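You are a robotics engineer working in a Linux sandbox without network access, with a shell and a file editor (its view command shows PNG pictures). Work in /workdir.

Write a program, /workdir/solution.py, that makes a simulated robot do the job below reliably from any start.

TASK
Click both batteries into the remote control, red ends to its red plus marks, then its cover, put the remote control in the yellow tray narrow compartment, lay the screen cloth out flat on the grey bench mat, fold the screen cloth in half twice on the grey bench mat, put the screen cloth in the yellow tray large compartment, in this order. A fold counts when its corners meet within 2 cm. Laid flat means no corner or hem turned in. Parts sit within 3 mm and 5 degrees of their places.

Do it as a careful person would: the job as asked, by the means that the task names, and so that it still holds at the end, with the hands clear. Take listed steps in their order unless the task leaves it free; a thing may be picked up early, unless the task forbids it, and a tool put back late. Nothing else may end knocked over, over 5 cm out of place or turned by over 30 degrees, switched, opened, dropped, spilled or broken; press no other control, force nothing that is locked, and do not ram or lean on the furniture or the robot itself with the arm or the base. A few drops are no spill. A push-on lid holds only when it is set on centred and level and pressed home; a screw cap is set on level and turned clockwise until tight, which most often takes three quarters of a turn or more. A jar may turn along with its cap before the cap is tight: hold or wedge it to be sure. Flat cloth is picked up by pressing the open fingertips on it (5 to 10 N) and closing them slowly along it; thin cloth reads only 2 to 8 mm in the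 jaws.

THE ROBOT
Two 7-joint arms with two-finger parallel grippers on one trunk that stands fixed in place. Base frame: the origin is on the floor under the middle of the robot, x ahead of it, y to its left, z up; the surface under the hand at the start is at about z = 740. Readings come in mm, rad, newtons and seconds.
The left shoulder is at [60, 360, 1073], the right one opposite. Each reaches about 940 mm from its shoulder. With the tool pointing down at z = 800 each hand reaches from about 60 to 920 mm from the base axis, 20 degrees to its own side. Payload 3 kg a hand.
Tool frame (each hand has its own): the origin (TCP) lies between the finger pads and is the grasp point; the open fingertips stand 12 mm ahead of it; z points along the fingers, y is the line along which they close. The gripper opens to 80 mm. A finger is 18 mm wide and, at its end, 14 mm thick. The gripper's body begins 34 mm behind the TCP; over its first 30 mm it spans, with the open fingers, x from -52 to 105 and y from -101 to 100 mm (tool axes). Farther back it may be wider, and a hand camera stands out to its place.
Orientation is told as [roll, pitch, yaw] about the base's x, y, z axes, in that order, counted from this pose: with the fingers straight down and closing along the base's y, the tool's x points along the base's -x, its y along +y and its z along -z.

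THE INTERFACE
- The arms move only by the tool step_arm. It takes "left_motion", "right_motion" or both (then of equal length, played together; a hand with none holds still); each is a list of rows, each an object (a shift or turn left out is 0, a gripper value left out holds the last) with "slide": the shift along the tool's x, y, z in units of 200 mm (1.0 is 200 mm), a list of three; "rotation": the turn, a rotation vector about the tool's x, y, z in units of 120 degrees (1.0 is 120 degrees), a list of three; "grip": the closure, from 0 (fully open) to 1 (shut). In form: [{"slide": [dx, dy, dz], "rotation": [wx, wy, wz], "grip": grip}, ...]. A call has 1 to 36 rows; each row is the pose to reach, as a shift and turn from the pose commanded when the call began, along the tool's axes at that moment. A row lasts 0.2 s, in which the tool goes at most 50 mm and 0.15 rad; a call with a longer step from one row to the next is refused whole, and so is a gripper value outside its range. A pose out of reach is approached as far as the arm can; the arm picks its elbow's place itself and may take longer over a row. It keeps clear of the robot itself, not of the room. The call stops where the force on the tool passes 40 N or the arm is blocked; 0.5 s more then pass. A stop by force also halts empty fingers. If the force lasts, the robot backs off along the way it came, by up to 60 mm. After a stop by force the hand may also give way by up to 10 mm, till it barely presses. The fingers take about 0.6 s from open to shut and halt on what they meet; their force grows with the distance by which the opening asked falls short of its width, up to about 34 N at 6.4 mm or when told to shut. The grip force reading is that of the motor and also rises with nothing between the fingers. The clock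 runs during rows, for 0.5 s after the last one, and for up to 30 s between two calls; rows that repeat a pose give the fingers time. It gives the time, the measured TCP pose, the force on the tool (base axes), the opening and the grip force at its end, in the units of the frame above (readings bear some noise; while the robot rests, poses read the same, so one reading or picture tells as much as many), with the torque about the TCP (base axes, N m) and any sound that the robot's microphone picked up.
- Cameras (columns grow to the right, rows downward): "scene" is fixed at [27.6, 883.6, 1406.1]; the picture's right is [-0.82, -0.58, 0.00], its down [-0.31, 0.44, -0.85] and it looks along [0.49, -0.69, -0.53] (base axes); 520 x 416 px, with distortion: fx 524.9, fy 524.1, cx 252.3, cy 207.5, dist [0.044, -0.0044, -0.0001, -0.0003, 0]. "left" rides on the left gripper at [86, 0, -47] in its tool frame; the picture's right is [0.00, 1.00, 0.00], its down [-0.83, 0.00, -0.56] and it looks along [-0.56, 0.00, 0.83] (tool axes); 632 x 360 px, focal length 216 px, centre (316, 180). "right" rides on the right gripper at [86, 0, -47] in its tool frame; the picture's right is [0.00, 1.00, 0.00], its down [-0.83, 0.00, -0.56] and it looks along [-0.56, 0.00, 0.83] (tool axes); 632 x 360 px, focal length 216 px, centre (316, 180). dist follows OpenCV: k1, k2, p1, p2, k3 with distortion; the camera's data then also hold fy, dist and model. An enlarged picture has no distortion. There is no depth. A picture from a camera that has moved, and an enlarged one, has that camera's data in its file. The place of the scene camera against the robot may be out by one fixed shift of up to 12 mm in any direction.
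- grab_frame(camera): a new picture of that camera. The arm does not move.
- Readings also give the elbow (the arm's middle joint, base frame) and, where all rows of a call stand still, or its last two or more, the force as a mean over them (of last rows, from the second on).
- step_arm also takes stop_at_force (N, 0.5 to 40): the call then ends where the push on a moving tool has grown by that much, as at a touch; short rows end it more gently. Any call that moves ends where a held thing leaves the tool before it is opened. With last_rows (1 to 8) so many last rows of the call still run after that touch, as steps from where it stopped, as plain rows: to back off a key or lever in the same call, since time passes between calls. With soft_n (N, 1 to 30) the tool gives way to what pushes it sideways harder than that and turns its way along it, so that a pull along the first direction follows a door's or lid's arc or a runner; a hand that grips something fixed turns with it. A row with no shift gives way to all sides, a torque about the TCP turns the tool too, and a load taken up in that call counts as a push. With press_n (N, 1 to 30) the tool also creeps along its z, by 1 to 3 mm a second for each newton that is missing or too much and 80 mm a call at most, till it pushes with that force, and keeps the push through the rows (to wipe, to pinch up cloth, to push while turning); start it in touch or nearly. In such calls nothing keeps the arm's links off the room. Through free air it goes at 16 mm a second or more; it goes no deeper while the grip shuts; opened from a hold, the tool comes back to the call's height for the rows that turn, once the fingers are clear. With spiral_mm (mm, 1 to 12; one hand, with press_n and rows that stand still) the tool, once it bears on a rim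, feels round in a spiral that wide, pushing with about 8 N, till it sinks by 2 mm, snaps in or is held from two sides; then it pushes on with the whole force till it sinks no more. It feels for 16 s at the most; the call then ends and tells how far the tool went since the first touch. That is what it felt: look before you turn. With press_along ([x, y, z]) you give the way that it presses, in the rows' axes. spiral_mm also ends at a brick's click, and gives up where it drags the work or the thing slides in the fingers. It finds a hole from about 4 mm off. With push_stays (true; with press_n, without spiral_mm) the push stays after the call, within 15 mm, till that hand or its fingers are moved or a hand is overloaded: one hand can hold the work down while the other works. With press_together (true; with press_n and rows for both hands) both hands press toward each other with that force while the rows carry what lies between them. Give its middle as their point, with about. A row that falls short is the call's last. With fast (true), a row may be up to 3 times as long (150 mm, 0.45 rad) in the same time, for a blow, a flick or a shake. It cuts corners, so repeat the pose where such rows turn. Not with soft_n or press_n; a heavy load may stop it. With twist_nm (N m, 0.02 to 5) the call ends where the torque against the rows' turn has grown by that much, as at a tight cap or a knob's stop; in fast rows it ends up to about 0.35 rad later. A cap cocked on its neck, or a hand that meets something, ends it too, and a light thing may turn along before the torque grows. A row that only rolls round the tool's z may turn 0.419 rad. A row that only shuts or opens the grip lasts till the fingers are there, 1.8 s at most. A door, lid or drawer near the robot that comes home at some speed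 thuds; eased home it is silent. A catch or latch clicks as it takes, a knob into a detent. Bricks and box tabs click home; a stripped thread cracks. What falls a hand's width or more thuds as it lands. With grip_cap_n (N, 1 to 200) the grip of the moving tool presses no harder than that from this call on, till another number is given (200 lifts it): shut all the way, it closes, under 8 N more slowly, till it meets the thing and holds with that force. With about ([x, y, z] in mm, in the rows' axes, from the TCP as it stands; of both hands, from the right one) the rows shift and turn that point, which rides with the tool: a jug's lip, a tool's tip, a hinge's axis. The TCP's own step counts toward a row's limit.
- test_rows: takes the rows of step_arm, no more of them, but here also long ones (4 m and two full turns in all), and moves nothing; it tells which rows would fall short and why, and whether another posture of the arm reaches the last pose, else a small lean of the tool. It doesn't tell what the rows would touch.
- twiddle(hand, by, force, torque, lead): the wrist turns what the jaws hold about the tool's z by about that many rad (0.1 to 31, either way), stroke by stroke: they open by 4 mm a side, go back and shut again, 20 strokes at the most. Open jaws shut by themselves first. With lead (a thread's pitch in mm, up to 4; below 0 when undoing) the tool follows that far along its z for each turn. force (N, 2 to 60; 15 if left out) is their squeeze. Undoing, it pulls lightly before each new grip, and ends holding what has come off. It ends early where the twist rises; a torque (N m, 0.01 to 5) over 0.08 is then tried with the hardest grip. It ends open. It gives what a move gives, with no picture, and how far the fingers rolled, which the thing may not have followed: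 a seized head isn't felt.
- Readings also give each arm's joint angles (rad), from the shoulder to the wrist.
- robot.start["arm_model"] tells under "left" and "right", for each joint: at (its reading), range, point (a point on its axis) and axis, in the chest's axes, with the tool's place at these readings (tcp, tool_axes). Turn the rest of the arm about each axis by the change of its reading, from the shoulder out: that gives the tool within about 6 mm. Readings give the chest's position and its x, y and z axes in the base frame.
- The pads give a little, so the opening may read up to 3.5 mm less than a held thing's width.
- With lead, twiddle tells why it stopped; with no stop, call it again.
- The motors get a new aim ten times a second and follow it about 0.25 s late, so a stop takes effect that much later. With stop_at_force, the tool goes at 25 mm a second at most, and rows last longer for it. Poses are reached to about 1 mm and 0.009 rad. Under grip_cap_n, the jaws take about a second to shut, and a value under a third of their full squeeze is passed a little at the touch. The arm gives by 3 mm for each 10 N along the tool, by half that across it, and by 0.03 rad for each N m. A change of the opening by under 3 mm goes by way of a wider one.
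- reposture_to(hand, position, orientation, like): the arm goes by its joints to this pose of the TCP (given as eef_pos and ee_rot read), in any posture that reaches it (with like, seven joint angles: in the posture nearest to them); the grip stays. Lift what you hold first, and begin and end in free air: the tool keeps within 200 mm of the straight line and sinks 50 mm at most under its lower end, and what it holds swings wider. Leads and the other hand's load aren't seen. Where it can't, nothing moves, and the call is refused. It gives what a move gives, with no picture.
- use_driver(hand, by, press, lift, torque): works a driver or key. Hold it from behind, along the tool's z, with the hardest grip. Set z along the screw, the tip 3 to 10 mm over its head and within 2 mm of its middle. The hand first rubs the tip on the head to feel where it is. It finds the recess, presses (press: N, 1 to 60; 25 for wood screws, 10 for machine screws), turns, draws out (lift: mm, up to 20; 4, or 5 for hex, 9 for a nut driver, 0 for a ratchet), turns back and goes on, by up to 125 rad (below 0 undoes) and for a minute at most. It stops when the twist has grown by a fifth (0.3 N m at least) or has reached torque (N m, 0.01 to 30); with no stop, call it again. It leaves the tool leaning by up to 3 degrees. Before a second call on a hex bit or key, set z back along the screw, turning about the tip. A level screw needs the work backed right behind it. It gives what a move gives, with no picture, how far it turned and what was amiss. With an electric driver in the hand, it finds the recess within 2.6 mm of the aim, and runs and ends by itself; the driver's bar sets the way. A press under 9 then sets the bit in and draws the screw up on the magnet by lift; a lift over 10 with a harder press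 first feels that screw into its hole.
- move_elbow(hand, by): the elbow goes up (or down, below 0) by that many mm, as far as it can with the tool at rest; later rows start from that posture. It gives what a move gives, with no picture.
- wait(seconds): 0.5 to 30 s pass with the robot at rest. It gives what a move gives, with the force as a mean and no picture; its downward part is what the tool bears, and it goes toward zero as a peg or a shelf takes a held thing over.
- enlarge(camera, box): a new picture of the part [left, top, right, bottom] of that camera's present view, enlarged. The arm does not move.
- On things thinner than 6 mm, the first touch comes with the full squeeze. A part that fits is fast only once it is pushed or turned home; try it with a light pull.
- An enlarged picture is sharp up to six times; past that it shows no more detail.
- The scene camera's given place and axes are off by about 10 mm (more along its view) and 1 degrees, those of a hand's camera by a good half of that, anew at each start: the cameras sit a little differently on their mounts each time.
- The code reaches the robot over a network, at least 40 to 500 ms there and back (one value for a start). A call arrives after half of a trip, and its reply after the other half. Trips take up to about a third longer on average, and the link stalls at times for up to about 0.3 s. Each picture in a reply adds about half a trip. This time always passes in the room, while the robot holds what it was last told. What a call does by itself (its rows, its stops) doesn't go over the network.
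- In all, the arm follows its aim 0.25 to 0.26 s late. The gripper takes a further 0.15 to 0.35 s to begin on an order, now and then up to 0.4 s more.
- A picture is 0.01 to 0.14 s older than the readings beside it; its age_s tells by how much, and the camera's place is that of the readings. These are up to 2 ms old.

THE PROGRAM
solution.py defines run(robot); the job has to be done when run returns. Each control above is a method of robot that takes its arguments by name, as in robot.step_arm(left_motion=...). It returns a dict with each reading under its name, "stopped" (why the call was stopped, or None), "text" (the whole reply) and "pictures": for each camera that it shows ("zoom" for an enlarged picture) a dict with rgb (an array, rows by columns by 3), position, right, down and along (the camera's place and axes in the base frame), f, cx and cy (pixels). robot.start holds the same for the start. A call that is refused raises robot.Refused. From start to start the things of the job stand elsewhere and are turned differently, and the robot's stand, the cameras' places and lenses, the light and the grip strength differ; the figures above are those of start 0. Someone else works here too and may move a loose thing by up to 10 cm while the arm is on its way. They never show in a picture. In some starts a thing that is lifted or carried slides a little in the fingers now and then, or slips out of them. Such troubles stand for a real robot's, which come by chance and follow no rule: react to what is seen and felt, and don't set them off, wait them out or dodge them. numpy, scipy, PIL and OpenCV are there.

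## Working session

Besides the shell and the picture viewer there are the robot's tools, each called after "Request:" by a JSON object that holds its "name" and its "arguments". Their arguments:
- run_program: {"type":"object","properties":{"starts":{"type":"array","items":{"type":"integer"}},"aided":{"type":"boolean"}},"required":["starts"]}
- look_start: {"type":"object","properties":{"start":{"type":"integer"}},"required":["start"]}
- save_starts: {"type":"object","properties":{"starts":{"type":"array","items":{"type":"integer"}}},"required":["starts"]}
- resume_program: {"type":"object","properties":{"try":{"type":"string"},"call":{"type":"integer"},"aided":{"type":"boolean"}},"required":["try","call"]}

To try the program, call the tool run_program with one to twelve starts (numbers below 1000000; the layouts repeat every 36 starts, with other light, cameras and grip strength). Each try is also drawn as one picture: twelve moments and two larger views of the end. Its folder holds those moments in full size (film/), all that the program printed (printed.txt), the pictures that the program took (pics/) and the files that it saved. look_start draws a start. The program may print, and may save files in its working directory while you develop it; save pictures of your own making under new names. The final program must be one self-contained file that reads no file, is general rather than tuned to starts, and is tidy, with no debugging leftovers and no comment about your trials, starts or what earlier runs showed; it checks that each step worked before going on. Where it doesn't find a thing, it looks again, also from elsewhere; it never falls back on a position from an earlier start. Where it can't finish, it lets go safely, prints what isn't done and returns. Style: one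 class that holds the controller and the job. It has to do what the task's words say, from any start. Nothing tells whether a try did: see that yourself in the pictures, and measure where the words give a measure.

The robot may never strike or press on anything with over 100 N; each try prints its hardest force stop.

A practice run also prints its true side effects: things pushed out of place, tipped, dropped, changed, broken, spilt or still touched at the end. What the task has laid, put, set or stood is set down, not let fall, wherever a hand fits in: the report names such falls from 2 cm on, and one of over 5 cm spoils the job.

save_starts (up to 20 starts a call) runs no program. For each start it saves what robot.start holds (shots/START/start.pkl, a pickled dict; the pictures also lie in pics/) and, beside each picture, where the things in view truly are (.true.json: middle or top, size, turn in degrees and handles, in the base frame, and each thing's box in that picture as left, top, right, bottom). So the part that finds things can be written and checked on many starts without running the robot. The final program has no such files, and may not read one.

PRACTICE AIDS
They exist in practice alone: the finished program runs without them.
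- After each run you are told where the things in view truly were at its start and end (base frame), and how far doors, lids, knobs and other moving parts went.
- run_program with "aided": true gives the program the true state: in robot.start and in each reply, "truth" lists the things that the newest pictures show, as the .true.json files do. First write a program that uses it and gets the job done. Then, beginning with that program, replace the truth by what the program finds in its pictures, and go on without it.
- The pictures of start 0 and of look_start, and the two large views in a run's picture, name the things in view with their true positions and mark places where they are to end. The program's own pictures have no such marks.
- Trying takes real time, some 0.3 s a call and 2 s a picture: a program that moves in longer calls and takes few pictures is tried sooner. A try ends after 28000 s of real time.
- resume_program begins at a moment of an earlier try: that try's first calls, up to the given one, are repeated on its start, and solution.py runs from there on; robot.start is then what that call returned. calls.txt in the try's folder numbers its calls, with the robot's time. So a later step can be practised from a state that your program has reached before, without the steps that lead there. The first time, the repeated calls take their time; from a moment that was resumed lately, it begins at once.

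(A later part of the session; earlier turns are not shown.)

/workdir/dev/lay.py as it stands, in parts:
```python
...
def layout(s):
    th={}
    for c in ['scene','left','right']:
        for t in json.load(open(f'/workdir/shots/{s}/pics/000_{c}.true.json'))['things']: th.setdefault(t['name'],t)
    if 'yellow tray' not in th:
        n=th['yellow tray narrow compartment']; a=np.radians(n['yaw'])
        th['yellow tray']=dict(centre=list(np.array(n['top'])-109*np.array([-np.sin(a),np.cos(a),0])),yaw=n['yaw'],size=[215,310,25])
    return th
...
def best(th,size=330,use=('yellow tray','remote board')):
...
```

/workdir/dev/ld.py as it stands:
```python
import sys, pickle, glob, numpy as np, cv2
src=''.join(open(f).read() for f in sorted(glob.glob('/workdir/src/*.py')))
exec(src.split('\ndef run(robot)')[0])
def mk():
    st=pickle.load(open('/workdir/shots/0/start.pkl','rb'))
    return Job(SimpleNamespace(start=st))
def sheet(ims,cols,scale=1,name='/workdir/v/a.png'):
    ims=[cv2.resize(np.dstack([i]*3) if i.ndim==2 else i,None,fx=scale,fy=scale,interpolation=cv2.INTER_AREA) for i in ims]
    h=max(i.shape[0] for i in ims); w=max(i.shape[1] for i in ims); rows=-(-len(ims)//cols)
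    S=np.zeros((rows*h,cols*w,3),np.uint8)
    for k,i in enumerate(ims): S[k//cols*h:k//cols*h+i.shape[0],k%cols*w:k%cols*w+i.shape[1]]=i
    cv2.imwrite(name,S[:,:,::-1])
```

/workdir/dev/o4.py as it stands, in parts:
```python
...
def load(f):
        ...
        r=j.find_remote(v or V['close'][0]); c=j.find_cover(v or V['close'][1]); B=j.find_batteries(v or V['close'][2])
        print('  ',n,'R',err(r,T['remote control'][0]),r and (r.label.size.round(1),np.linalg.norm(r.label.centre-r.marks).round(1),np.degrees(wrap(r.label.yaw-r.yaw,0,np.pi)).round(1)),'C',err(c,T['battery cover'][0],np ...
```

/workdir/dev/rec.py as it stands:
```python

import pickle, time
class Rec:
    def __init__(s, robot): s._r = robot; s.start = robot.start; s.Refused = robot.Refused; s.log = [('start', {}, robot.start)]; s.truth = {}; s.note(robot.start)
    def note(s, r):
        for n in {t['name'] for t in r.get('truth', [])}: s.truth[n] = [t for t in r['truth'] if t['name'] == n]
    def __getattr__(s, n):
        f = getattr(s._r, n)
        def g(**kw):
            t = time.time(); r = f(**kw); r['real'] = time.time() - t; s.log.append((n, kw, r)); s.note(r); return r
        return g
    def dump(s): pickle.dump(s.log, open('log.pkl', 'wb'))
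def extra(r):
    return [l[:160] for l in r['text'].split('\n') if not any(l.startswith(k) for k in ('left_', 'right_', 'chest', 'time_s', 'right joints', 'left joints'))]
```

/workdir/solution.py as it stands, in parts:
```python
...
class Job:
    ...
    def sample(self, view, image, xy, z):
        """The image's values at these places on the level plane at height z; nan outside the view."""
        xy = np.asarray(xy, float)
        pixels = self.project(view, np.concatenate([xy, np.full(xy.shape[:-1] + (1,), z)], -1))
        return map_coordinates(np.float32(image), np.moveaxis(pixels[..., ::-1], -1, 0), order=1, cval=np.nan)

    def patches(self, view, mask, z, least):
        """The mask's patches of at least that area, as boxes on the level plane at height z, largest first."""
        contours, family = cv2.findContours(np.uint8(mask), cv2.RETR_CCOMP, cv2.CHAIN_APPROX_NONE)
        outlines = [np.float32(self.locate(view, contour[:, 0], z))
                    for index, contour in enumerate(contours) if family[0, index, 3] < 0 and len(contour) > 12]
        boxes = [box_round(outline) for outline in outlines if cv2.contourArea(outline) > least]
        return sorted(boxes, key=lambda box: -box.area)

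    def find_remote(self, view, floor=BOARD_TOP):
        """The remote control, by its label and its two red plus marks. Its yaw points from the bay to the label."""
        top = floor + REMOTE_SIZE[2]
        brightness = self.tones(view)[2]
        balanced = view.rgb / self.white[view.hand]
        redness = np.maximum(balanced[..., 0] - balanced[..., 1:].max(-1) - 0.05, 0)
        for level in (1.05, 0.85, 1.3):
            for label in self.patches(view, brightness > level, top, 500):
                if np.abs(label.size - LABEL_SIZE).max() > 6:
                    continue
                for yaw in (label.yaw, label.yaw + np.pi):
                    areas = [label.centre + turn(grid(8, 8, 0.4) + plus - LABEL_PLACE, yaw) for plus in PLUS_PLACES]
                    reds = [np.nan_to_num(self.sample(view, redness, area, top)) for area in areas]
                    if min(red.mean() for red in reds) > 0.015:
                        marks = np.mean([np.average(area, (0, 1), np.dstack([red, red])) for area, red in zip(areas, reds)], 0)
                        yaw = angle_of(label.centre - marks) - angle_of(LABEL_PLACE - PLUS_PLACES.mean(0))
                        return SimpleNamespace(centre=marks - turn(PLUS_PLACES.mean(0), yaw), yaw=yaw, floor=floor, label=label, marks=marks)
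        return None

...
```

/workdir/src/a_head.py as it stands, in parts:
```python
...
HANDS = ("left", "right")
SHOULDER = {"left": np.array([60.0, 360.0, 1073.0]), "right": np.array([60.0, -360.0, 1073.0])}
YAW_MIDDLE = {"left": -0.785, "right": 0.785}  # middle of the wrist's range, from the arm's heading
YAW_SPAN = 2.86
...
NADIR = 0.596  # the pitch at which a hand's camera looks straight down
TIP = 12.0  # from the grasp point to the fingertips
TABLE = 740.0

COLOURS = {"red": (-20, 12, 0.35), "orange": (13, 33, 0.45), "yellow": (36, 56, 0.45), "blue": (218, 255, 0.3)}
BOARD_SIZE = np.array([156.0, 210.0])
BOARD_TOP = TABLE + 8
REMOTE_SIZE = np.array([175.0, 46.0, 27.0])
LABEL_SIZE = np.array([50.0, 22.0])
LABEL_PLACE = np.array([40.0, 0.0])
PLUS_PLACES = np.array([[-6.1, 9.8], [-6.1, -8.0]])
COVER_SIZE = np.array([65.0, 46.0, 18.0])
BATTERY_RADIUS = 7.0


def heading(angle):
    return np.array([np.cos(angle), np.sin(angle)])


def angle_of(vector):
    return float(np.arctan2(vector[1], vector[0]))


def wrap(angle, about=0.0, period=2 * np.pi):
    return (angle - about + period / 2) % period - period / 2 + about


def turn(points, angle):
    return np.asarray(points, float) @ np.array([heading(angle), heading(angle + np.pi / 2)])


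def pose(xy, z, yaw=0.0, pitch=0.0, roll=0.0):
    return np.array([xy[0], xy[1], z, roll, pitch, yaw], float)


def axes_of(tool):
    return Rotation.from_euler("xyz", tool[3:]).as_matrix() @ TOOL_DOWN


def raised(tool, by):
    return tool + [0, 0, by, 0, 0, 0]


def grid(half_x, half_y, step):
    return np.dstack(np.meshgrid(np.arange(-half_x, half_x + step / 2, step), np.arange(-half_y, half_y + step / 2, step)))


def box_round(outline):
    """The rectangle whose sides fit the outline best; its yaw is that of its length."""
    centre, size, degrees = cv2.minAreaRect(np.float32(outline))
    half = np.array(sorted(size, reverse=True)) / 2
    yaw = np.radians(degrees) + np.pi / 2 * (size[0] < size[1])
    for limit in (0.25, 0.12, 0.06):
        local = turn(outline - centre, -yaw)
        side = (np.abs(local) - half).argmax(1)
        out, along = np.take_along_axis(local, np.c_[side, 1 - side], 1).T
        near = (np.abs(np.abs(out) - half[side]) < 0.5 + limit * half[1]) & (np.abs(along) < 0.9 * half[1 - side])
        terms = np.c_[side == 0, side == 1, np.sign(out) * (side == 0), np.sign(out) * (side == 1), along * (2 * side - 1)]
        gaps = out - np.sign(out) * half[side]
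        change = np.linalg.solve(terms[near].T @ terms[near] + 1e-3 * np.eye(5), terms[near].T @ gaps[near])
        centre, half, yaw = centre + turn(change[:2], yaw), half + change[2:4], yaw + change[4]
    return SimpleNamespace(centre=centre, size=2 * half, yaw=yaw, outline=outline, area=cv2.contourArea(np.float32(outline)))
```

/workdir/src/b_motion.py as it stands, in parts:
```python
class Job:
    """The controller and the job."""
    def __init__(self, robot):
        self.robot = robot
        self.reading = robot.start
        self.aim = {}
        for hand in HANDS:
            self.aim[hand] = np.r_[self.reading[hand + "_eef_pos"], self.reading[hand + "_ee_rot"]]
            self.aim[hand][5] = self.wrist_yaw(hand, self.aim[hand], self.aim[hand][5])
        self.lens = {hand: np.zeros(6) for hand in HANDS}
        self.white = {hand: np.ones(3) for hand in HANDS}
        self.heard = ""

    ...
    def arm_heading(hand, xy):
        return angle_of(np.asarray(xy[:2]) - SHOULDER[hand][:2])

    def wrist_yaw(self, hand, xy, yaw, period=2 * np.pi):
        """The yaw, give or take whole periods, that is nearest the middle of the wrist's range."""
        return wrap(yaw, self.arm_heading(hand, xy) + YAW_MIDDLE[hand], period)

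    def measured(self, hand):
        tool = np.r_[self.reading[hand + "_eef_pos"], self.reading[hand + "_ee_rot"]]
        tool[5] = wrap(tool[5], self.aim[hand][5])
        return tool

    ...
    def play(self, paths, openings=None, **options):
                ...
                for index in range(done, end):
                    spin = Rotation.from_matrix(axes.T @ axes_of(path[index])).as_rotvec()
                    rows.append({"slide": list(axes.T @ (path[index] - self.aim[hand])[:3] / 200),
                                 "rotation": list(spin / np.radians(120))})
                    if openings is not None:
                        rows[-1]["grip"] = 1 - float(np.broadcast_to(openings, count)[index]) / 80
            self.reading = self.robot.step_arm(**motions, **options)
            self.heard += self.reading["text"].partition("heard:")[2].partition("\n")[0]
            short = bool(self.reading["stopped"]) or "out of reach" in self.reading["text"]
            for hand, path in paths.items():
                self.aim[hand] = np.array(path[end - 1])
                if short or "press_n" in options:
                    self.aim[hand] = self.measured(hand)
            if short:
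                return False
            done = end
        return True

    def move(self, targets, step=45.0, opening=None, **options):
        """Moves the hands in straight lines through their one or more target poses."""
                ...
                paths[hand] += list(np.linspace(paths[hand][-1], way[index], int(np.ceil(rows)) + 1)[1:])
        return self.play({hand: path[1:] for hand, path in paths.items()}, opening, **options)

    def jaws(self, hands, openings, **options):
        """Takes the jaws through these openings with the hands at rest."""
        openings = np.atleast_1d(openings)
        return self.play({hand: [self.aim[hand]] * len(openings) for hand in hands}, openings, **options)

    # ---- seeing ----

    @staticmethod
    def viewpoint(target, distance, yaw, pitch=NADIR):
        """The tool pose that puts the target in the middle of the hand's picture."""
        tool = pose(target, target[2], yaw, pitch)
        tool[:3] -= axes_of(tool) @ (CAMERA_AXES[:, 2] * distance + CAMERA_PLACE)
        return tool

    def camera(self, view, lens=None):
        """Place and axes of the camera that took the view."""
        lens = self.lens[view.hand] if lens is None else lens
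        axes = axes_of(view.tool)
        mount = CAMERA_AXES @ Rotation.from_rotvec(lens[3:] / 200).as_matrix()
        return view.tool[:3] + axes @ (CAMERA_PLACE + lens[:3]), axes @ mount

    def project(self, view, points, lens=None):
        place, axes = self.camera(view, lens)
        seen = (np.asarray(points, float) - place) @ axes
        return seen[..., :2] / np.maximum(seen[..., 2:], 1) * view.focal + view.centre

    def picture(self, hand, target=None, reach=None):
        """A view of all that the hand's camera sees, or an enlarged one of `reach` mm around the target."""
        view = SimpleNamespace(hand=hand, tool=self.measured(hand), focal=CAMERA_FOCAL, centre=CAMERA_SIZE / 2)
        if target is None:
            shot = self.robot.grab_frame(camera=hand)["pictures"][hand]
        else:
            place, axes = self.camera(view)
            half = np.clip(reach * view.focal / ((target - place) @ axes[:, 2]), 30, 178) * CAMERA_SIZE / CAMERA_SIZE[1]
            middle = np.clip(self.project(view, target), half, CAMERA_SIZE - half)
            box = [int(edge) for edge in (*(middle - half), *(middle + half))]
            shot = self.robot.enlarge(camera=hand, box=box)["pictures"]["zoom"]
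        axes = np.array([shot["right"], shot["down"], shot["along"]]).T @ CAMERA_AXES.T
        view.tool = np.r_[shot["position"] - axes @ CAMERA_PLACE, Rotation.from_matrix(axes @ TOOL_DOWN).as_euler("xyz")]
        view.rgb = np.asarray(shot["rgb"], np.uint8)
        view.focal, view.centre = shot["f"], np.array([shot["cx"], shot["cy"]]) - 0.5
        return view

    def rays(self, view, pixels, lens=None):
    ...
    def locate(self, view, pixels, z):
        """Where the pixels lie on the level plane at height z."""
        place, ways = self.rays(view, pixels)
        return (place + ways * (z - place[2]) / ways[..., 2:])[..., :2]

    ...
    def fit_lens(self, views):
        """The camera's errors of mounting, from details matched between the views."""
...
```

View /workdir/v/a.png

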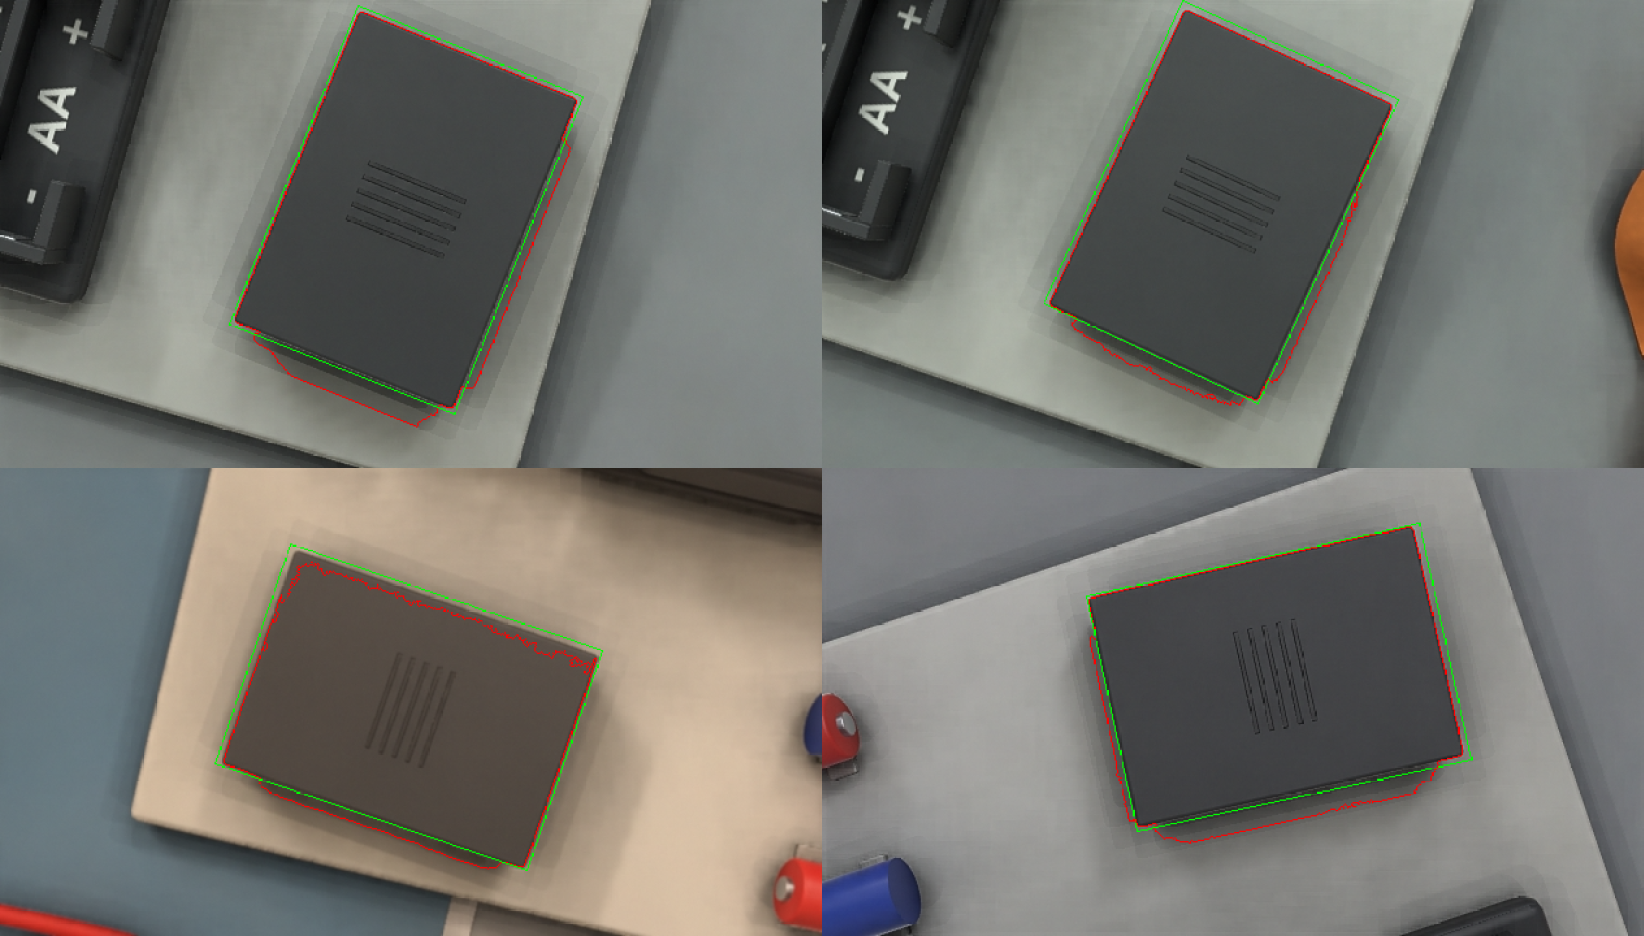

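```bash
cd /workdir && cat > dev/o8.py <<'E'
import sys; sys.path.insert(0,'dev')
from lay import *
exec(open('/workdir/dev/ld.py').read())
for s in range(36):
    th=layout(s); b=th['remote board']; by=np.radians(b['yaw']); c=np.array(b['centre'][:2])
    P=c+turn([[-42,-50],[23,60],[58,60],[40,-50],[-42,0]],by)
    dr=np.linalg.norm(P-SHOULDER['right'][:2],axis=1); dl=np.linalg.norm(P-SHOULDER['left'][:2],axis=1)
    t=th['yellow tray']
    print(s,c.astype(int),int(b['yaw']),'R',dr.min().round(),dr.max().round(),'L',dl.max().round(),dl[4].round(),'mat',th['grey bench mat']['top'][:2],'tray',np.int32(t['centre'][:2]),t['yaw'],'cloth',th['screen cloth']['centre'][:2],best(th),best(th,use=('yellow tray',))[0])
st=pickle.load(open('shots/0/start.pkl','rb')); print(st['arm_model']['right'])
E
python3 dev/o8.py | sed 's/\.0\b//g'
```

```text
0 [ 385 -219] -26 R 289 438 L 726 630 mat [480, 111] tray [469 378] -78 cloth [505, 73] (4, [532, 76], 0) 59
1 [ 421 -172] 8 R 352 483 L 706 626 mat [480, 111] tray [494 392] -79 cloth [427, 127] (-1, [452, 104], 8) 59
2 [ 442 -139] 4 R 383 521 L 692 606 mat [480, 111] tray [512 368] -67 cloth [517, 98] (-43, [436, 88], 4) 59
3 [ 478 -188] 97 R 402 511 L 751 726 mat [480, 111] tray [513 398] -90 cloth [527, 87] (29, [452, 96], 0) 59
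4 [ 524 -117] 99 R 476 584 L 729 700 mat [480, 111] tray [491 361] -86 cloth [520, 115] (-22, [416, 104], 4) 59
5 [ 485 -155] -37 R 408 552 L 719 627 mat [480, 111] tray [504 383] -116 cloth [438, 112] (-32, [504, 112], -22) 59
6 [ 438 -265] 1 R 340 462 L 794 710 mat [480, 160] tray [460 428] -105 cloth [483, 176] (55, [480, 64], 0) 59
7 [ 559 -143] 140 R 465 608 L 750 750 mat [530, 60] tray [610 391] -90 cloth [534, 93] (-18, [456, 136], 0) 57
8 [ 481 -233] -145 R 388 480 L 789 729 mat [480, 111] tray [497 358] -78 cloth [472, 66] (5, [468, 68], 12) 59
9 [ 386 -141] 36 R 351 453 L 651 601 mat [480, 111] tray [462 362] -94 cloth [531, 130] (-25, [564, 100], 0) 59
10 [ 459 -173] -2 R 381 520 L 730 640 mat [480, 111] tray [479 391] -78 cloth [558, 126] (-3, [536, 92], -2) 59
11 [ 368 -184] -98 R 291 392 L 708 592 mat [480, 111] tray [491 428] -86 cloth [495, 66] (39, [492, 100], -2) 59
12 [ 441 -112] 27 R 410 521 L 664 599 mat [480, 111] tray [478 384] -81 cloth [434, 109] (-39, [548, 156], 8) 59
13 [ 509 -151] -22 R 430 579 L 739 643 mat [480, 111] tray [506 423] -83 cloth [511, 128] (1, [492, 144], 6) 59
14 [ 448 -221] -161 R 358 457 L 752 710 mat [530, 60] tray [581 335] -82 cloth [472, 54] (-12, [556, 68], 8) 57
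15 [ 444 -206] 92 R 368 475 L 746 720 mat [480, 60] tray [554 304] -68 cloth [456, 35] (-28, [528, 12], 2) 59
16 [ 411 -299] -179 R 294 408 L 791 767 mat [480, 111] tray [535 402] -102 cloth [537, 122] (59, [480, 32], 0) 59
17 [ 512 -165] -78 R 436 548 L 773 656 mat [480, 210] tray [469 488] -108 cloth [520, 158] (37, [484, 128], 4) 59
18 [535 -94] -20 R 479 628 L 714 619 mat [530, 111] tray [584 375] -96 cloth [608, 92] (-43, [552, 148], -6) 57
19 [ 500 -243] 72 R 421 519 L 812 772 mat [480, 111] tray [536 391] -73 cloth [456, 85] (25, [500, 56], 2) 59
20 [ 431 -146] -58 R 379 493 L 692 586 mat [480, 111] tray [508 414] -71 cloth [447, 41] (-16, [456, 124], 16) 59
21 [ 359 -204] -171 R 266 394 L 689 653 mat [480, 111] tray [569 387] -87 cloth [434, 139] (15, [436, 92], 0) 59
22 [497   2] -109 R 508 604 L 642 552 mat [480, 210] tray [475 515] -76 cloth [487, 172] (-27, [564, 248], 0) 59
23 [ 463 -214] -7 R 369 508 L 765 674 mat [480, 10] tray [538 304] -101 cloth [464, -16] (-13, [436, 56], -10) 59
24 [ 464 -215] 106 R 372 483 L 760 743 mat [480, 111] tray [544 406] -82 cloth [471, 96] (37, [480, 84], 8) 59
25 [ 453 -232] 63 R 385 477 L 775 732 mat [480, 111] tray [454 415] -83 cloth [503, 58] (40, [480, 100], 6) 59
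26 [ 413 -233] 75 R 343 439 L 755 720 mat [480, 60] tray [519 343] -77 cloth [517, 19] (6, [532, 32], 0) 59
27 [ 384 -308] 84 R 279 388 L 805 778 mat [480, 111] tray [569 376] -88 cloth [538, 107] (59, [480, 4], 0) 59
28 [483 -18] 98 R 507 607 L 632 600 mat [480, 210] tray [551 468] -92 cloth [514, 204] (-21, [400, 216], 0) 59
29 [ 394 -213] 38 R 324 418 L 719 670 mat [480, 111] tray [503 394] -64 cloth [529, 158] (-9, [448, 72], -2) 59
30 [ 516 -211] -17 R 417 562 L 792 696 mat [480, 111] tray [548 348] -100 cloth [530, 100] (2, [508, 76], -10) 59
31 [ 411 -385] 148 R 274 413 L 859 859 mat [480, 10] tray [526 310] -70 cloth [531, -23] (40, [484, -52], -2) 59
32 [ 498 -167] 64 R 447 542 L 748 704 mat [480, 111] tray [455 406] -84 cloth [544, 92] (7, [488, 128], 6) 59
33 [458 -89] -33 R 420 560 L 653 560 mat [480, 111] tray [556 370] -72 cloth [521, 71] (-70, [608, 128], 0) 59
34 [ 440 -145] 175 R 355 500 L 664 661 mat [480, 111] tray [545 368] -104 cloth [485, 124] (-15, [508, 112], -14) 59
35 [ 445 -267] 105 R 336 449 L 791 776 mat [480, 111] tray [482 447] -87 cloth [539, 72] (59, [480, 60], 0) 59
{'at': [0.01257, -0.27943, 0.0843, 2.38237, 0.02688, 1.03812, 0.07976], 'range': [[-2.86234, 2.86234], [-1.72788, 1.72788], [-2.86234, 2.86234], [0.10472, 3.03687], [-2.86234, 2.86234], [-0.57596, 3.12414], [-3.64774, 2.07694]], 'point': [[60, -360, 0], [60, -360, 0], [-27.1, -361.1, 303.7], [51.8, -353.2, 326.4], [423.1, -321.2, 202.4], [423.1, -321.2, 202.4], [510.8, -314.2, 95.4]], 'axis': [[0, 0, 1], [-0.0125, 0.9999, 0], [-0.2758, -0.0034, 0.9612], [-0.0934, 0.9954, -0.0232], [0.8586, 0.0687, -0.508], [-0.0798, 0.9968, -0.0001], [-0.0001, -0.0001, -1]], 'slides': [False, False, False, False, False, False, False], 'tcp': [510.8, -314.2, -4.6], 'tool_axes': [[-1, 0, 0.0001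], [0, 1, -0.0001], [-0.0001, -0.0001, -1]]}
```

```bash
cd /workdir && python3 - <<'E'
s=open('/workdir/src/a_head.py').read()
s=s.replace("PLUS_PLACES = np.array([[-6.1, 9.8], [-6.1, -8.0]])","PLUS_PLACES = np.array([[-5.9, 9.5], [-5.9, -8.3]])")
s=s.replace("COVER_SIZE = np.array([65.0, 46.0, 18.0])\nBATTERY_RADIUS = 7.0\n",'''BAY = np.array([-50.0, 0.0])
SLOTS = BAY + np.array([[0.0, 9.0], [0.0, -9.0]])
SEATED = 17.0  # height of a seated battery's axis over the remote's underside
COVER_SIZE = np.array([63.4, 44.4, 18.0])
BATTERY_SIZE = np.array([49.5, 13.3])
BATTERY_RADIUS = 7.0
TRAY_SIZE = np.array([310.0, 215.0])
TRAY_RIM = TABLE + 25
TRAY_FLOOR = TABLE + 4
NARROW, DIVIDER, LARGE = 109.0, 65.0, -44.0  # along the tray, from its middle
''')
s=s.replace('''TABLE = 740.0
''','''TABLE = 740.0
CLEAR = 830.0  # a height of the grasp point from which the fingers clear everything on the mat
PARK = {"left": [430.0, 430.0, 1000.0, 0, 0, 0], "right": [430.0, -430.0, 1000.0, 0, 0, 0]}
REACH = (300.0, 785.0)  # from the shoulder, with the fingers down
''')
s=s.replace('''def box_round''','''def rim_of(size, step):
    """Points round a rectangle, and the outward way at each."""
    points, normals = [], []
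    for quarter in range(4):
        out, along = np.roll(size, quarter) / 2
        spread = np.linspace(-0.96 * along, 0.96 * along, int(2 * along / step) + 1)
        points += list(turn(np.c_[np.full_like(spread, out), spread], quarter * np.pi / 2))
        normals += [heading(quarter * np.pi / 2)] * len(spread)
    return np.array(points), np.array(normals)


def box_round''')
s=s.rstrip('\n')+'''


class Unfinished(Exception):
    """A step of the job could not be done."""


'''
open('/workdir/src/a_head.py','w').write(s)
s=open('/workdir/src/b_motion.py').read()
s=s.replace('''        self.white = {hand: np.ones(3) for hand in HANDS}
''','')
s=s.replace('''            short = bool(self.reading["stopped"]) or "out of reach" in self.reading["text"]
            for hand, path in paths.items():
                self.aim[hand] = np.array(path[end - 1])
                if short or "press_n" in options:
                    self.aim[hand] = self.measured(hand)
            if short:
                return False
            done = end
        return True
''','''            strayed = self.reading["stopped"] or "out of reach" in self.reading["text"] or "press_n" in options
            for hand, path in paths.items():
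                self.aim[hand] = np.array(path[end - 1])
                if strayed:
                    self.aim[hand] = self.measured(hand)
            gaps = np.array([self.aim[hand] - path[end - 1] for hand, path in paths.items()])
            if "press_n" in options:
                gaps[:, 2] = 0
            if self.reading["stopped"] or (np.abs(gaps) > [4, 4, 4, 0.06, 0.06, 0.06]).any():
                return False
            done = end
        return True
''')
s=s.replace('''    # ---- seeing ----
''','''    def travel(self, targets, opening=None, height=CLEAR):
        """Takes the hands up, across and down to their targets, and an idle hand out of the way."""
        idle = {hand: np.array(PARK[hand]) for hand in HANDS if hand not in targets}
        idle = {hand: park for hand, park in idle.items() if np.abs(park - self.aim[hand]).max() > 5}
        for group, width in ((idle, None), (targets, opening)):
            if not group:
                continue
            lifts = {hand: max(0, height - self.aim[hand][2]) for hand in group}
            if max(lifts.values()) > 1:
                self.move({hand: raised(self.aim[hand], lift) for hand, lift in lifts.items()})
            reached = self.move({hand: [raised(tool, max(0, height - tool[2])), tool] for hand, tool in group.items()},
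                                opening=width)
        return reached

    def reach_margin(self, hand, places):
        spans = np.linalg.norm(np.atleast_2d(places)[:, :2] - SHOULDER[hand][:2], axis=1)
        return min(spans.min() - REACH[0], REACH[1] - spans.max())

    def wrist_margin(self, hand, xy, yaw):
        return YAW_SPAN - abs(wrap(yaw - self.arm_heading(hand, xy) - YAW_MIDDLE[hand]))

    # ---- seeing ----
''')
s=s.replace('''        view.focal, view.centre = shot["f"], np.array([shot["cx"], shot["cy"]]) - 0.5
''','''        view.focal, view.centre = shot["f"], np.array([shot["cx"], shot["cy"]]) - 0.5
        view.tones = tones_of(view.rgb)
''')
open('/workdir/src/b_motion.py','w').write(s)
s=open('/workdir/src/a_head.py').read()
s=s.replace('''def rim_of''','''def tones_of(rgb):
    """Hue in degrees, saturation, brightness and redness, with the picture's greys made neutral."""
    some = rgb[::4, ::4].reshape(-1, 3) + 1.0
    greys = some[(some.min(1) > 0.7 * some.max(1)) & (some.max(1) > 80) & (some.max(1) < 240)]
    white = np.median(greys / greys.mean(1, keepdims=True), 0) if len(greys) > 200 else 1.0
    balanced = np.float32(rgb / (128 * white))
    hue, saturation, brightness = cv2.split(cv2.cvtColor(balanced, cv2.COLOR_RGB2HSV))
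    return SimpleNamespace(hue=wrap(hue, 150, 360), saturation=saturation, brightness=brightness,
                           redness=np.maximum(balanced[..., 0] - balanced[..., 1:].max(-1) - 0.05, 0))


def coloured(view, colour):
    low, high, least = COLOURS[colour]
    tones = view.tones
    return (tones.hue > low) & (tones.hue < high) & (tones.saturation > least) & (tones.brightness > 0.15)


def rim_of''')
open('/workdir/src/a_head.py','w').write(s)
E
cat > src/c_see.py <<'E'

    def sample(self, view, image, xy, z):
        """The image's values at these places on the level plane at height z; nan outside the view."""
        xy = np.asarray(xy, float)
        pixels = self.project(view, np.concatenate([xy, np.full(xy.shape[:-1] + (1,), z)], -1))
        return map_coordinates(np.float32(image), np.moveaxis(pixels[..., ::-1], -1, 0), order=1, cval=np.nan)

    def patches(self, view, mask, z, least):
        """The mask's patches of at least that area, as boxes on the level plane at height z, largest first."""
        contours, family = cv2.findContours(np.uint8(mask), cv2.RETR_CCOMP, cv2.CHAIN_APPROX_NONE)
        outlines = [np.float32(self.locate(view, contour[:, 0], z))
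                    for index, contour in enumerate(contours) if family[0, index, 3] < 0 and len(contour) > 12]
        boxes = [box_round(outline) for outline in outlines if cv2.contourArea(outline) > least]
        return sorted(boxes, key=lambda box: -box.area)

    def snap(self, view, image, box, size, z, rounds):
        """Shifts and turns a rectangle to where the image rises most on the way out across its sides.

        Each round gives a step in mm, how many steps it shifts, and how many it turns.
        """
        points, normals = rim_of(size, size.sum() / 60)
        centre, yaw = box.centre, box.yaw
        for step, shifts, turns in rounds:
            centres = centre + grid(shifts * step, shifts * step, step).reshape(-1, 1, 2)
            yaws = yaw + np.arange(-turns, turns + 1) * step / np.linalg.norm(size / 2)
            rises = np.array([np.subtract(*(self.sample(view, image, centres + turn(points + way * normals, angle), z)
                                            for way in (0.7 * step + 0.3, -0.7 * step - 0.3))) for angle in yaws])
            scores = np.clip(np.nan_to_num(rises), -0.1, 0.25).mean(-1)
            best = np.unravel_index(scores.argmax(), scores.shape)
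            centre, yaw = centres[best[1], 0], yaws[best[0]]
        return SimpleNamespace(centre=centre, yaw=yaw, size=size, z=z, score=scores.max())

    def at_height(self, view, box, z, new_z):
        """Moves a box that was taken to lie at height z to the height where it really lies."""
        place = self.camera(view)[0]
        box.centre = place[:2] + (box.centre - place[:2]) * (place[2] - new_z) / (place[2] - z)
        box.z = new_z
        return box

    def height_by_size(self, view, z, ratio):
        """The height of a thing that looks `ratio` times its size when taken to lie at height z."""
        camera_z = self.camera(view)[0][2]
        return camera_z - (camera_z - z) / ratio

    def find_remote(self, view):
        """The remote control, by its label and its two red plus marks. Its yaw points from the bay to the label."""
        top = BOARD_TOP + REMOTE_SIZE[2]
        model = LABEL_PLACE - PLUS_PLACES.mean(0)
        for level in (1.05, 0.85, 1.3):
            for label in self.patches(view, view.tones.brightness > level, top, 600):
                if np.abs(label.size - LABEL_SIZE).max() > 6:
                    continue
                for yaw in (label.yaw, label.yaw + np.pi):
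                    areas = [label.centre + turn(grid(9, 8, 0.4) + plus - LABEL_PLACE, yaw) for plus in PLUS_PLACES]
                    reds = [np.nan_to_num(self.sample(view, view.tones.redness, area, top)) for area in areas]
                    if not 0.015 < min(red.mean() for red in reds) <= max(red.mean() for red in reds) < 0.35:
                        continue
                    marks = np.mean([np.average(area, (0, 1), np.dstack([red, red])) for area, red in zip(areas, reds)], 0)
                    height = self.height_by_size(view, top, np.linalg.norm(label.centre - marks) / np.linalg.norm(model))
                    remote = SimpleNamespace(centre=marks, yaw=angle_of(label.centre - marks) - angle_of(model), view=view)
                    remote.floor = BOARD_TOP if height > top - 4 else TABLE
                    self.at_height(view, remote, top, remote.floor + REMOTE_SIZE[2])
                    remote.centre = remote.centre - turn(PLUS_PLACES.mean(0), remote.yaw)
                    remote.dbg = height
                    return remote
        return None

    def find_batteries(self, view, z=BOARD_TOP + BATTERY_RADIUS):
        """The batteries in view, taken to lie at height z. Their yaws point to their red ends."""
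        blue, red = coloured(view, "blue"), coloured(view, "red")
        ends = self.patches(view, red, z, 90)
        found = []
        for battery in self.patches(view, cv2.morphologyEx(np.uint8(blue | red), cv2.MORPH_CLOSE, np.ones((3, 3))), z, 450):
            offsets = [turn(end.centre - battery.centre, -battery.yaw) for end in ends]
            offsets = [offset[0] for offset in offsets if np.abs(np.abs(offset) - [17, 0]).max() < 5]
            if np.abs(battery.size - BATTERY_SIZE).max() < 10 and len(offsets) == 1:
                battery.yaw += np.pi * (offsets[0] < 0)
                battery.centre = battery.centre + 0.7 * heading(battery.yaw)
                battery.z = z
                found.append(battery)
        return found

    def find_cover(self, view, z=BOARD_TOP + COVER_SIZE[2]):
        for level in (0.65, 0.75, 0.55, 0.9, 0.45):
            for cover in self.patches(view, view.tones.brightness < level, z, 2300):
                if np.abs(cover.size - COVER_SIZE[:2] - 3).max() < 8 and cover.area > 0.88 * cover.size.prod():
                    return self.snap(view, view.tones.brightness, cover, COVER_SIZE[:2], z, [(1.2, 4, 2), (0.2, 5, 4)])
        return None

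    def find_tray(self, view):
        """The tray, if all of it is in view. Its yaw points to the narrow compartment."""
        for patch in self.patches(view, coloured(view, "yellow"), TRAY_RIM, 0.7 * TRAY_SIZE.prod()):
            if np.abs(patch.size - TRAY_SIZE).max() < 12:
                across = grid(12, 80, 1.0) + [DIVIDER, 0]
                yaws = (patch.yaw, patch.yaw + np.pi)
                profiles = [np.nanmedian(self.sample(view, view.tones.brightness, patch.centre + turn(across, yaw),
                                                     TRAY_RIM - 5), 0) for yaw in yaws]
                patch.yaw, patch.z = yaws[np.argmax(np.ptp(profiles, axis=1))], TRAY_RIM
                return patch
        return None

    def view_of(self, hand, target, distance, reach, yaw=None):
        """A view from straight above, with the target a little beyond the middle and so clear of the fingers."""
        facing = self.arm_heading(hand, target)
        if self.reach_margin(hand, target) < 90 and np.linalg.norm(target[:2] - SHOULDER[hand][:2]) < 500:
            facing += 2 * YAW_MIDDLE[hand]
        yaw = facing if yaw is None else wrap(yaw, facing, np.pi)
        beside = np.r_[heading(yaw) * max(0, reach - 0.33 * distance), 0]
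        self.travel({hand: self.viewpoint(target + beside, distance, yaw)})
        return self.picture(hand, target, reach)

    def seek(self, hand, finder, guess, distance=165, reach=55):
        """Looks at a thing from close by. Where it is not at the guess, searches for it from higher up."""
        places = [guess.centre + offset for offset in ([0, 0], [0, 130], [0, -130], [-90, 0], [90, 0])]
        for _ in range(12):
            target = np.r_[guess.centre, guess.z]
            found = finder(self.view_of(hand, target, distance, reach, guess.yaw + np.pi / 2))
            if found and np.linalg.norm(found.centre - guess.centre) < 0.08 * distance:
                return found
            while not found and places:
                found = finder(self.view_of(hand, np.r_[places.pop(0), guess.z], distance + 150, reach + 130))
            if not found:
                break
            guess = found
        return None
E
cat > src/d_remote.py <<'E'

    # ---- getting ready ----

    def calibrate(self, hand, target):
        """Finds how the hand's camera sits on its mount, from five views of a thing that shows detail."""
        facing = self.arm_heading(hand, target)
        views = []
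        for yaw, pitch, distance, shift in ((0, NADIR, 260, (0, 0)), (0.9, NADIR, 200, (0, 60)), (0, 0.15, 190, (0, 0)),
                                            (-0.9, NADIR, 200, (0, -60)), (0, NADIR, 190, (60, 0))):
            self.travel({hand: self.viewpoint(target + np.r_[turn(shift, facing + yaw), 0], distance, facing + yaw, pitch)})
            views.append(self.picture(hand, target, 95))
        lens = self.fit_lens(views)
        if lens is not None:
            self.lens[hand] = lens
        return lens is not None

    # ---- rigid things ----

    def grasp(self, hand, tool, width, gap):
        """Closes the jaws at the pose. Tells whether they hold something of that width; if not, they let go."""
        self.travel({hand: raised(tool, 30)}, opening=width + gap, height=805)
        if self.move({hand: tool}, step=10, stop_at_force=8):
            self.jaws([hand], [0, 0])
            if -4 < self.opening(hand) - width < 2:
                return True
        self.let_go(hand, width + gap)
        return False

    def let_go(self, hand, opening):
        self.jaws([hand], [opening] * 2)
        self.move({hand: raised(self.aim[hand], 30)}, step=15)

    def press(self, hand, xy, top, yaw, force):
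        """Presses a part down with the shut fingertips, and gives the height at which its top then stands."""
        tool = pose(xy, top + TIP, self.wrist_yaw(hand, xy, yaw, np.pi))
        self.travel({hand: raised(tool, 14)}, opening=0, height=805)
        self.move({hand: raised(tool, -0.35 * force)}, step=2.5, stop_at_force=force)
        height = self.measured(hand)[2] - TIP
        print('  press', round(height - top, 1), self.reading[hand + '_wrist_force'], extra(self.reading))
        self.move({hand: raised(tool, 25)})
        return height

    def see_remote(self, hand):
        self.remote = self.seek(hand, self.find_remote, self.remote, reach=72)
        if self.remote is None:
            raise Unfinished("the remote control is not to be found")
        return self.remote

    def on_remote(self, local):
        return self.remote.centre + turn(local, self.remote.yaw)

    def insert_battery(self, hand, battery, slot, tilt):
        """Lays the battery in the slot, with the hand tilted away from the other slot by that angle."""
        remote = self.remote
        flip = max((0, np.pi), key=lambda flip: min(self.wrist_margin(hand, battery.centre, battery.yaw + flip),
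                                                    self.wrist_margin(hand, self.on_remote(slot), remote.yaw + flip)))
        depth = 8.5 if tilt else 7.5
        grip = pose(battery.centre, battery.z + depth, self.wrist_yaw(hand, battery.centre, battery.yaw + flip))
        if not self.grasp(hand, grip, 2 * BATTERY_RADIUS, 14):
            return
        self.picture(hand, self.aim[hand][:3] - [0, 0, depth], 24)
        self.see_remote(hand)
        remote = self.remote
        xy = self.on_remote(slot + OFFSET)
        tool = pose(xy, remote.floor + SEATED + 4, self.wrist_yaw(hand, xy, remote.yaw + flip),
                    roll=-tilt * np.sign(slot[1]) * np.cos(flip))
        tool[:3] -= axes_of(tool)[:, 2] * depth
        self.travel({hand: raised(tool, 12)}, height=805)
        view = self.picture(hand, self.aim[hand][:3] + axes_of(tool)[:, 2] * depth, 24)
        print('  hover err', (view.tool - self.aim[hand])[:3].round(1))
        tool[:2] -= (view.tool - self.aim[hand])[:2]
        self.move({hand: [raised(tool, 10), raised(tool, -3)]}, step=2.5, stop_at_force=4)
        print('  lay', (self.measured(hand) - tool)[:3].round(1), self.reading[hand + '_wrist_force'], self.opening(hand))
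        self.let_go(hand, 20)
E
cat > dev/t5.py <<'E'
import os
N = int(os.getcwd().split('start')[-1].split('/')[0]) if 'start' in os.getcwd() else 0
OFFSET = np.array([[0,0],[0.8,0],[-0.8,0],[1.6,0],[-1.6,0],[0,1.5]][N % 6], float)
def tr(robot, name):
    return [(t['centre'], t['yaw'], t['tilt']) for t in robot.truth[name]]
def run(robot):
    t0 = time.time(); robot = Rec(robot); j = Job(robot); h = 'right'; print(os.getcwd(), OFFSET)
    view = j.view_of(h, np.array([470, -200, 760.]), 370, 250); j.remote = j.find_remote(view); bats = j.find_batteries(view); cover = j.find_cover(view)
    j.calibrate(h, np.r_[np.mean([j.remote.centre] + [b.centre for b in bats[:1]], 0), 755])
    r = j.see_remote(h); print('remote', r.centre.round(1), np.degrees(r.yaw).round(1), r.dbg)
    bats.sort(key=lambda b: -np.cos(b.yaw - r.yaw))
    for b, slot, tilt in zip(bats, SLOTS, (0, .35)):
        g = b; b = j.seek(h, lambda v: min(j.find_batteries(v), key=lambda x: np.linalg.norm(x.centre - g.centre), default=None), g)
        j.insert_battery(h, b, slot, tilt)
        r = j.see_remote(h); print('  seen', [(turn(x.centre - r.centre, -r.yaw).round(1), round(np.degrees(wrap(x.yaw - r.yaw)), 1), x.size.round(1)) for x in j.find_batteries(r.view, 769)])
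        j.press(h, j.on_remote(slot), r.floor + SEATED + 7, r.yaw, 20)
        r = j.see_remote(h); print('  seen', [(turn(x.centre - r.centre, -r.yaw).round(1), round(np.degrees(wrap(x.yaw - r.yaw)), 1), x.size.round(1)) for x in j.find_batteries(r.view, 765)])
    c = j.seek(h, j.find_cover, cover); print('cover', c.centre.round(1), np.degrees(c.yaw).round(1), c.score)
    yaw = j.wrist_yaw(h, c.centre, c.yaw, np.pi)
    if j.grasp(h, pose(c.centre, 766, yaw), 44.4, 16):
        print('  held', j.opening(h)); j.picture(h, j.aim[h][:3], 40); r = j.see_remote(h); xy = j.on_remote(BAY + OFFSET)
        tool = pose(xy, 775, wrap(r.yaw, yaw, np.pi)); j.travel({h: raised(tool, 22)}, height=805); view = j.picture(h, j.aim[h][:3], 40); tool[:2] -= (view.tool - j.aim[h])[:2]
        j.move({h: [raised(tool, 20), raised(tool, -5)]}, step=2.5, stop_at_force=6); print('  lay', (j.measured(h) - tool)[:3].round(1), j.reading[h + '_wrist_force'], extra(j.reading))
        j.let_go(h, 56); j.see_remote(h)
        j.press(h, xy, 775, r.yaw, 30); j.see_remote(h)
    print('real', round(time.time() - t0))
E
cat src/*.py dev/rec.py dev/t5.py > solution.py
sed -i 's/        c=V\[h\]\[0\].rgb.*/        for v in V[h]+V["close"]: v.tones=tones_of(v.rgb)/; s/,r and (r.label.size.*round(1)),'"'"'C'"'"'/,r and r.dbg.round(1),'"'"'C'"'"'/; s/c and c.size.round(1)/c and round(c.score,2)/' dev/o4.py; python3 dev/o4.py | sed 's/array//g; s/np.float64//g'
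```

```text
030_start1/   close R [-0.8, -0.2, -1.1] 773.8 C [-0.1, -0.6, -0.7] 0.21 B [([-0.3, 0.5, -0.4], ([49.3, 13.3])), ([0.4, -0.1, -0.6], ([49.3, 13.3]))]
030_start18   close R [0.6, 1.9, -0.0] 774.0 C [0.7, 0.6, 1.1] 0.24 B [([-1.5, -2.2, 0.4], ([49.2, 13.4])), ([0.3, 1.4, 0.3], ([49.2, 13.3]))]
030_start2/   close R [-0.2, 1.1, -1.1] 773.7 C [0.1, 0.8, 0.1] 0.19 B [([-0.1, 0.7, -1.0], ([49.3, 13.4])), ([-0.4, -1.1, -0.4], ([49.2, 13.3]))]
030_start3/   close R [-0.2, 0.1, -0.7] 769.2 C [0.2, -0.0, 0.0] 0.2 B [([-0.6, 0.1, 0.0], ([49.7, 13.4])), ([-0.2, -0.4, -0.1], ([49.8, 13.4]))]
030_start4/   close R [-1.1, 0.1, -0.7] 773.3 C [-0.8, -0.2, -0.5] 0.2 B [([-0.4, 0.2, -0.1], ([49.6, 13.4])), ([0.6, 0.2, -0.1], ([49.5, 13.3]))]
030_start5/   close R [-0.2, 0.9, -1.0] 774.0 C [-0.2, 0.3, -0.5] 0.23 B [([0.5, -0.4, -0.4], ([49.7, 13.4])), ([-0.7, -0.2, -0.4], ([49.6, 13.3]))]
030_start6/   close R [-0.7, 0.3, -1.1] 774.5 C [0.3, -0.9, -1.9] 0.12 B [([0.4, 0.2, -0.3], ([49.5, 13.4])), ([-0.0, -0.4, -0.8], ([49.4, 13.4]))]
030_start8/   close R [-0.4, 0.4, -0.5] 775.2 C [0.5, -0.3, 0.3] 0.17 B [([0.2, -0.1, -0.1], ([49.7, 13.5])), ([-0.1, 0.3, 0.2], ([49.8, 13.3]))]
```

```bash
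cd /workdir && python3 - <<'E'
s=open('/workdir/src/a_head.py').read()
s=s.replace("[[-5.9, 9.5], [-5.9, -8.3]]","[[-6.2, 10.1], [-6.2, -7.7]]").replace("LABEL_PLACE = np.array([40.0, 0.0])","LABEL_PLACE = np.array([39.5, 0.0])")
open('/workdir/src/a_head.py','w').write(s)
s=open('/workdir/src/c_see.py').read()
s=s.replace('''        """The mask's patches of at least that area, as boxes on the level plane at height z, largest first."""''','''        """The mask's whole patches of at least that area, as boxes on the level plane at height z, largest first."""''')
s=s.replace('''        outlines = [np.float32(self.locate(view, contour[:, 0], z))
                    for index, contour in enumerate(contours) if family[0, index, 3] < 0 and len(contour) > 12]
''','''        outlines = [np.float32(self.locate(view, contour[:, 0], z)) for index, contour in enumerate(contours)
                    if family[0, index, 3] < 0 and len(contour) > 12
                    and ((contour > 0) & (contour < np.array(mask.shape[::-1]) - 1)).all()]
''')
open('/workdir/src/c_see.py','w').write(s)
E
python3 dev/o4.py | sed 's/array//g; s/np.float64//g' | cut -c1-70; cat src/*.py dev/rec.py dev/t5.py > solution.py
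```

```text
030_start1/   close R [-0.5, -0.7, -0.3] 774.4 C [-0.1, -0.6, -0.7] 0.
030_start18   close R [0.9, 1.4, 0.7] 774.6 C [0.7, 0.6, 1.1] 0.24 B [
030_start2/   close R [0.1, 0.6, -0.3] 774.4 C [0.1, 0.8, 0.1] 0.19 B 
030_start3/   close R None None C [0.2, -0.0, 0.0] 0.2 B [([-0.6, 0.1,
030_start4/   close R None None C [-0.8, -0.2, -0.5] 0.2 B [([-0.4, 0.
030_start5/   close R None None C [-0.2, 0.3, -0.5] 0.23 B [([0.5, -0.
030_start6/   close R [-0.3, -0.2, -0.3] 775.1 C [0.3, -0.9, -1.9] 0.1
030_start8/   close R [-0.1, -0.1, 0.3] 775.8 C [0.5, -0.3, 0.3] 0.17 
```

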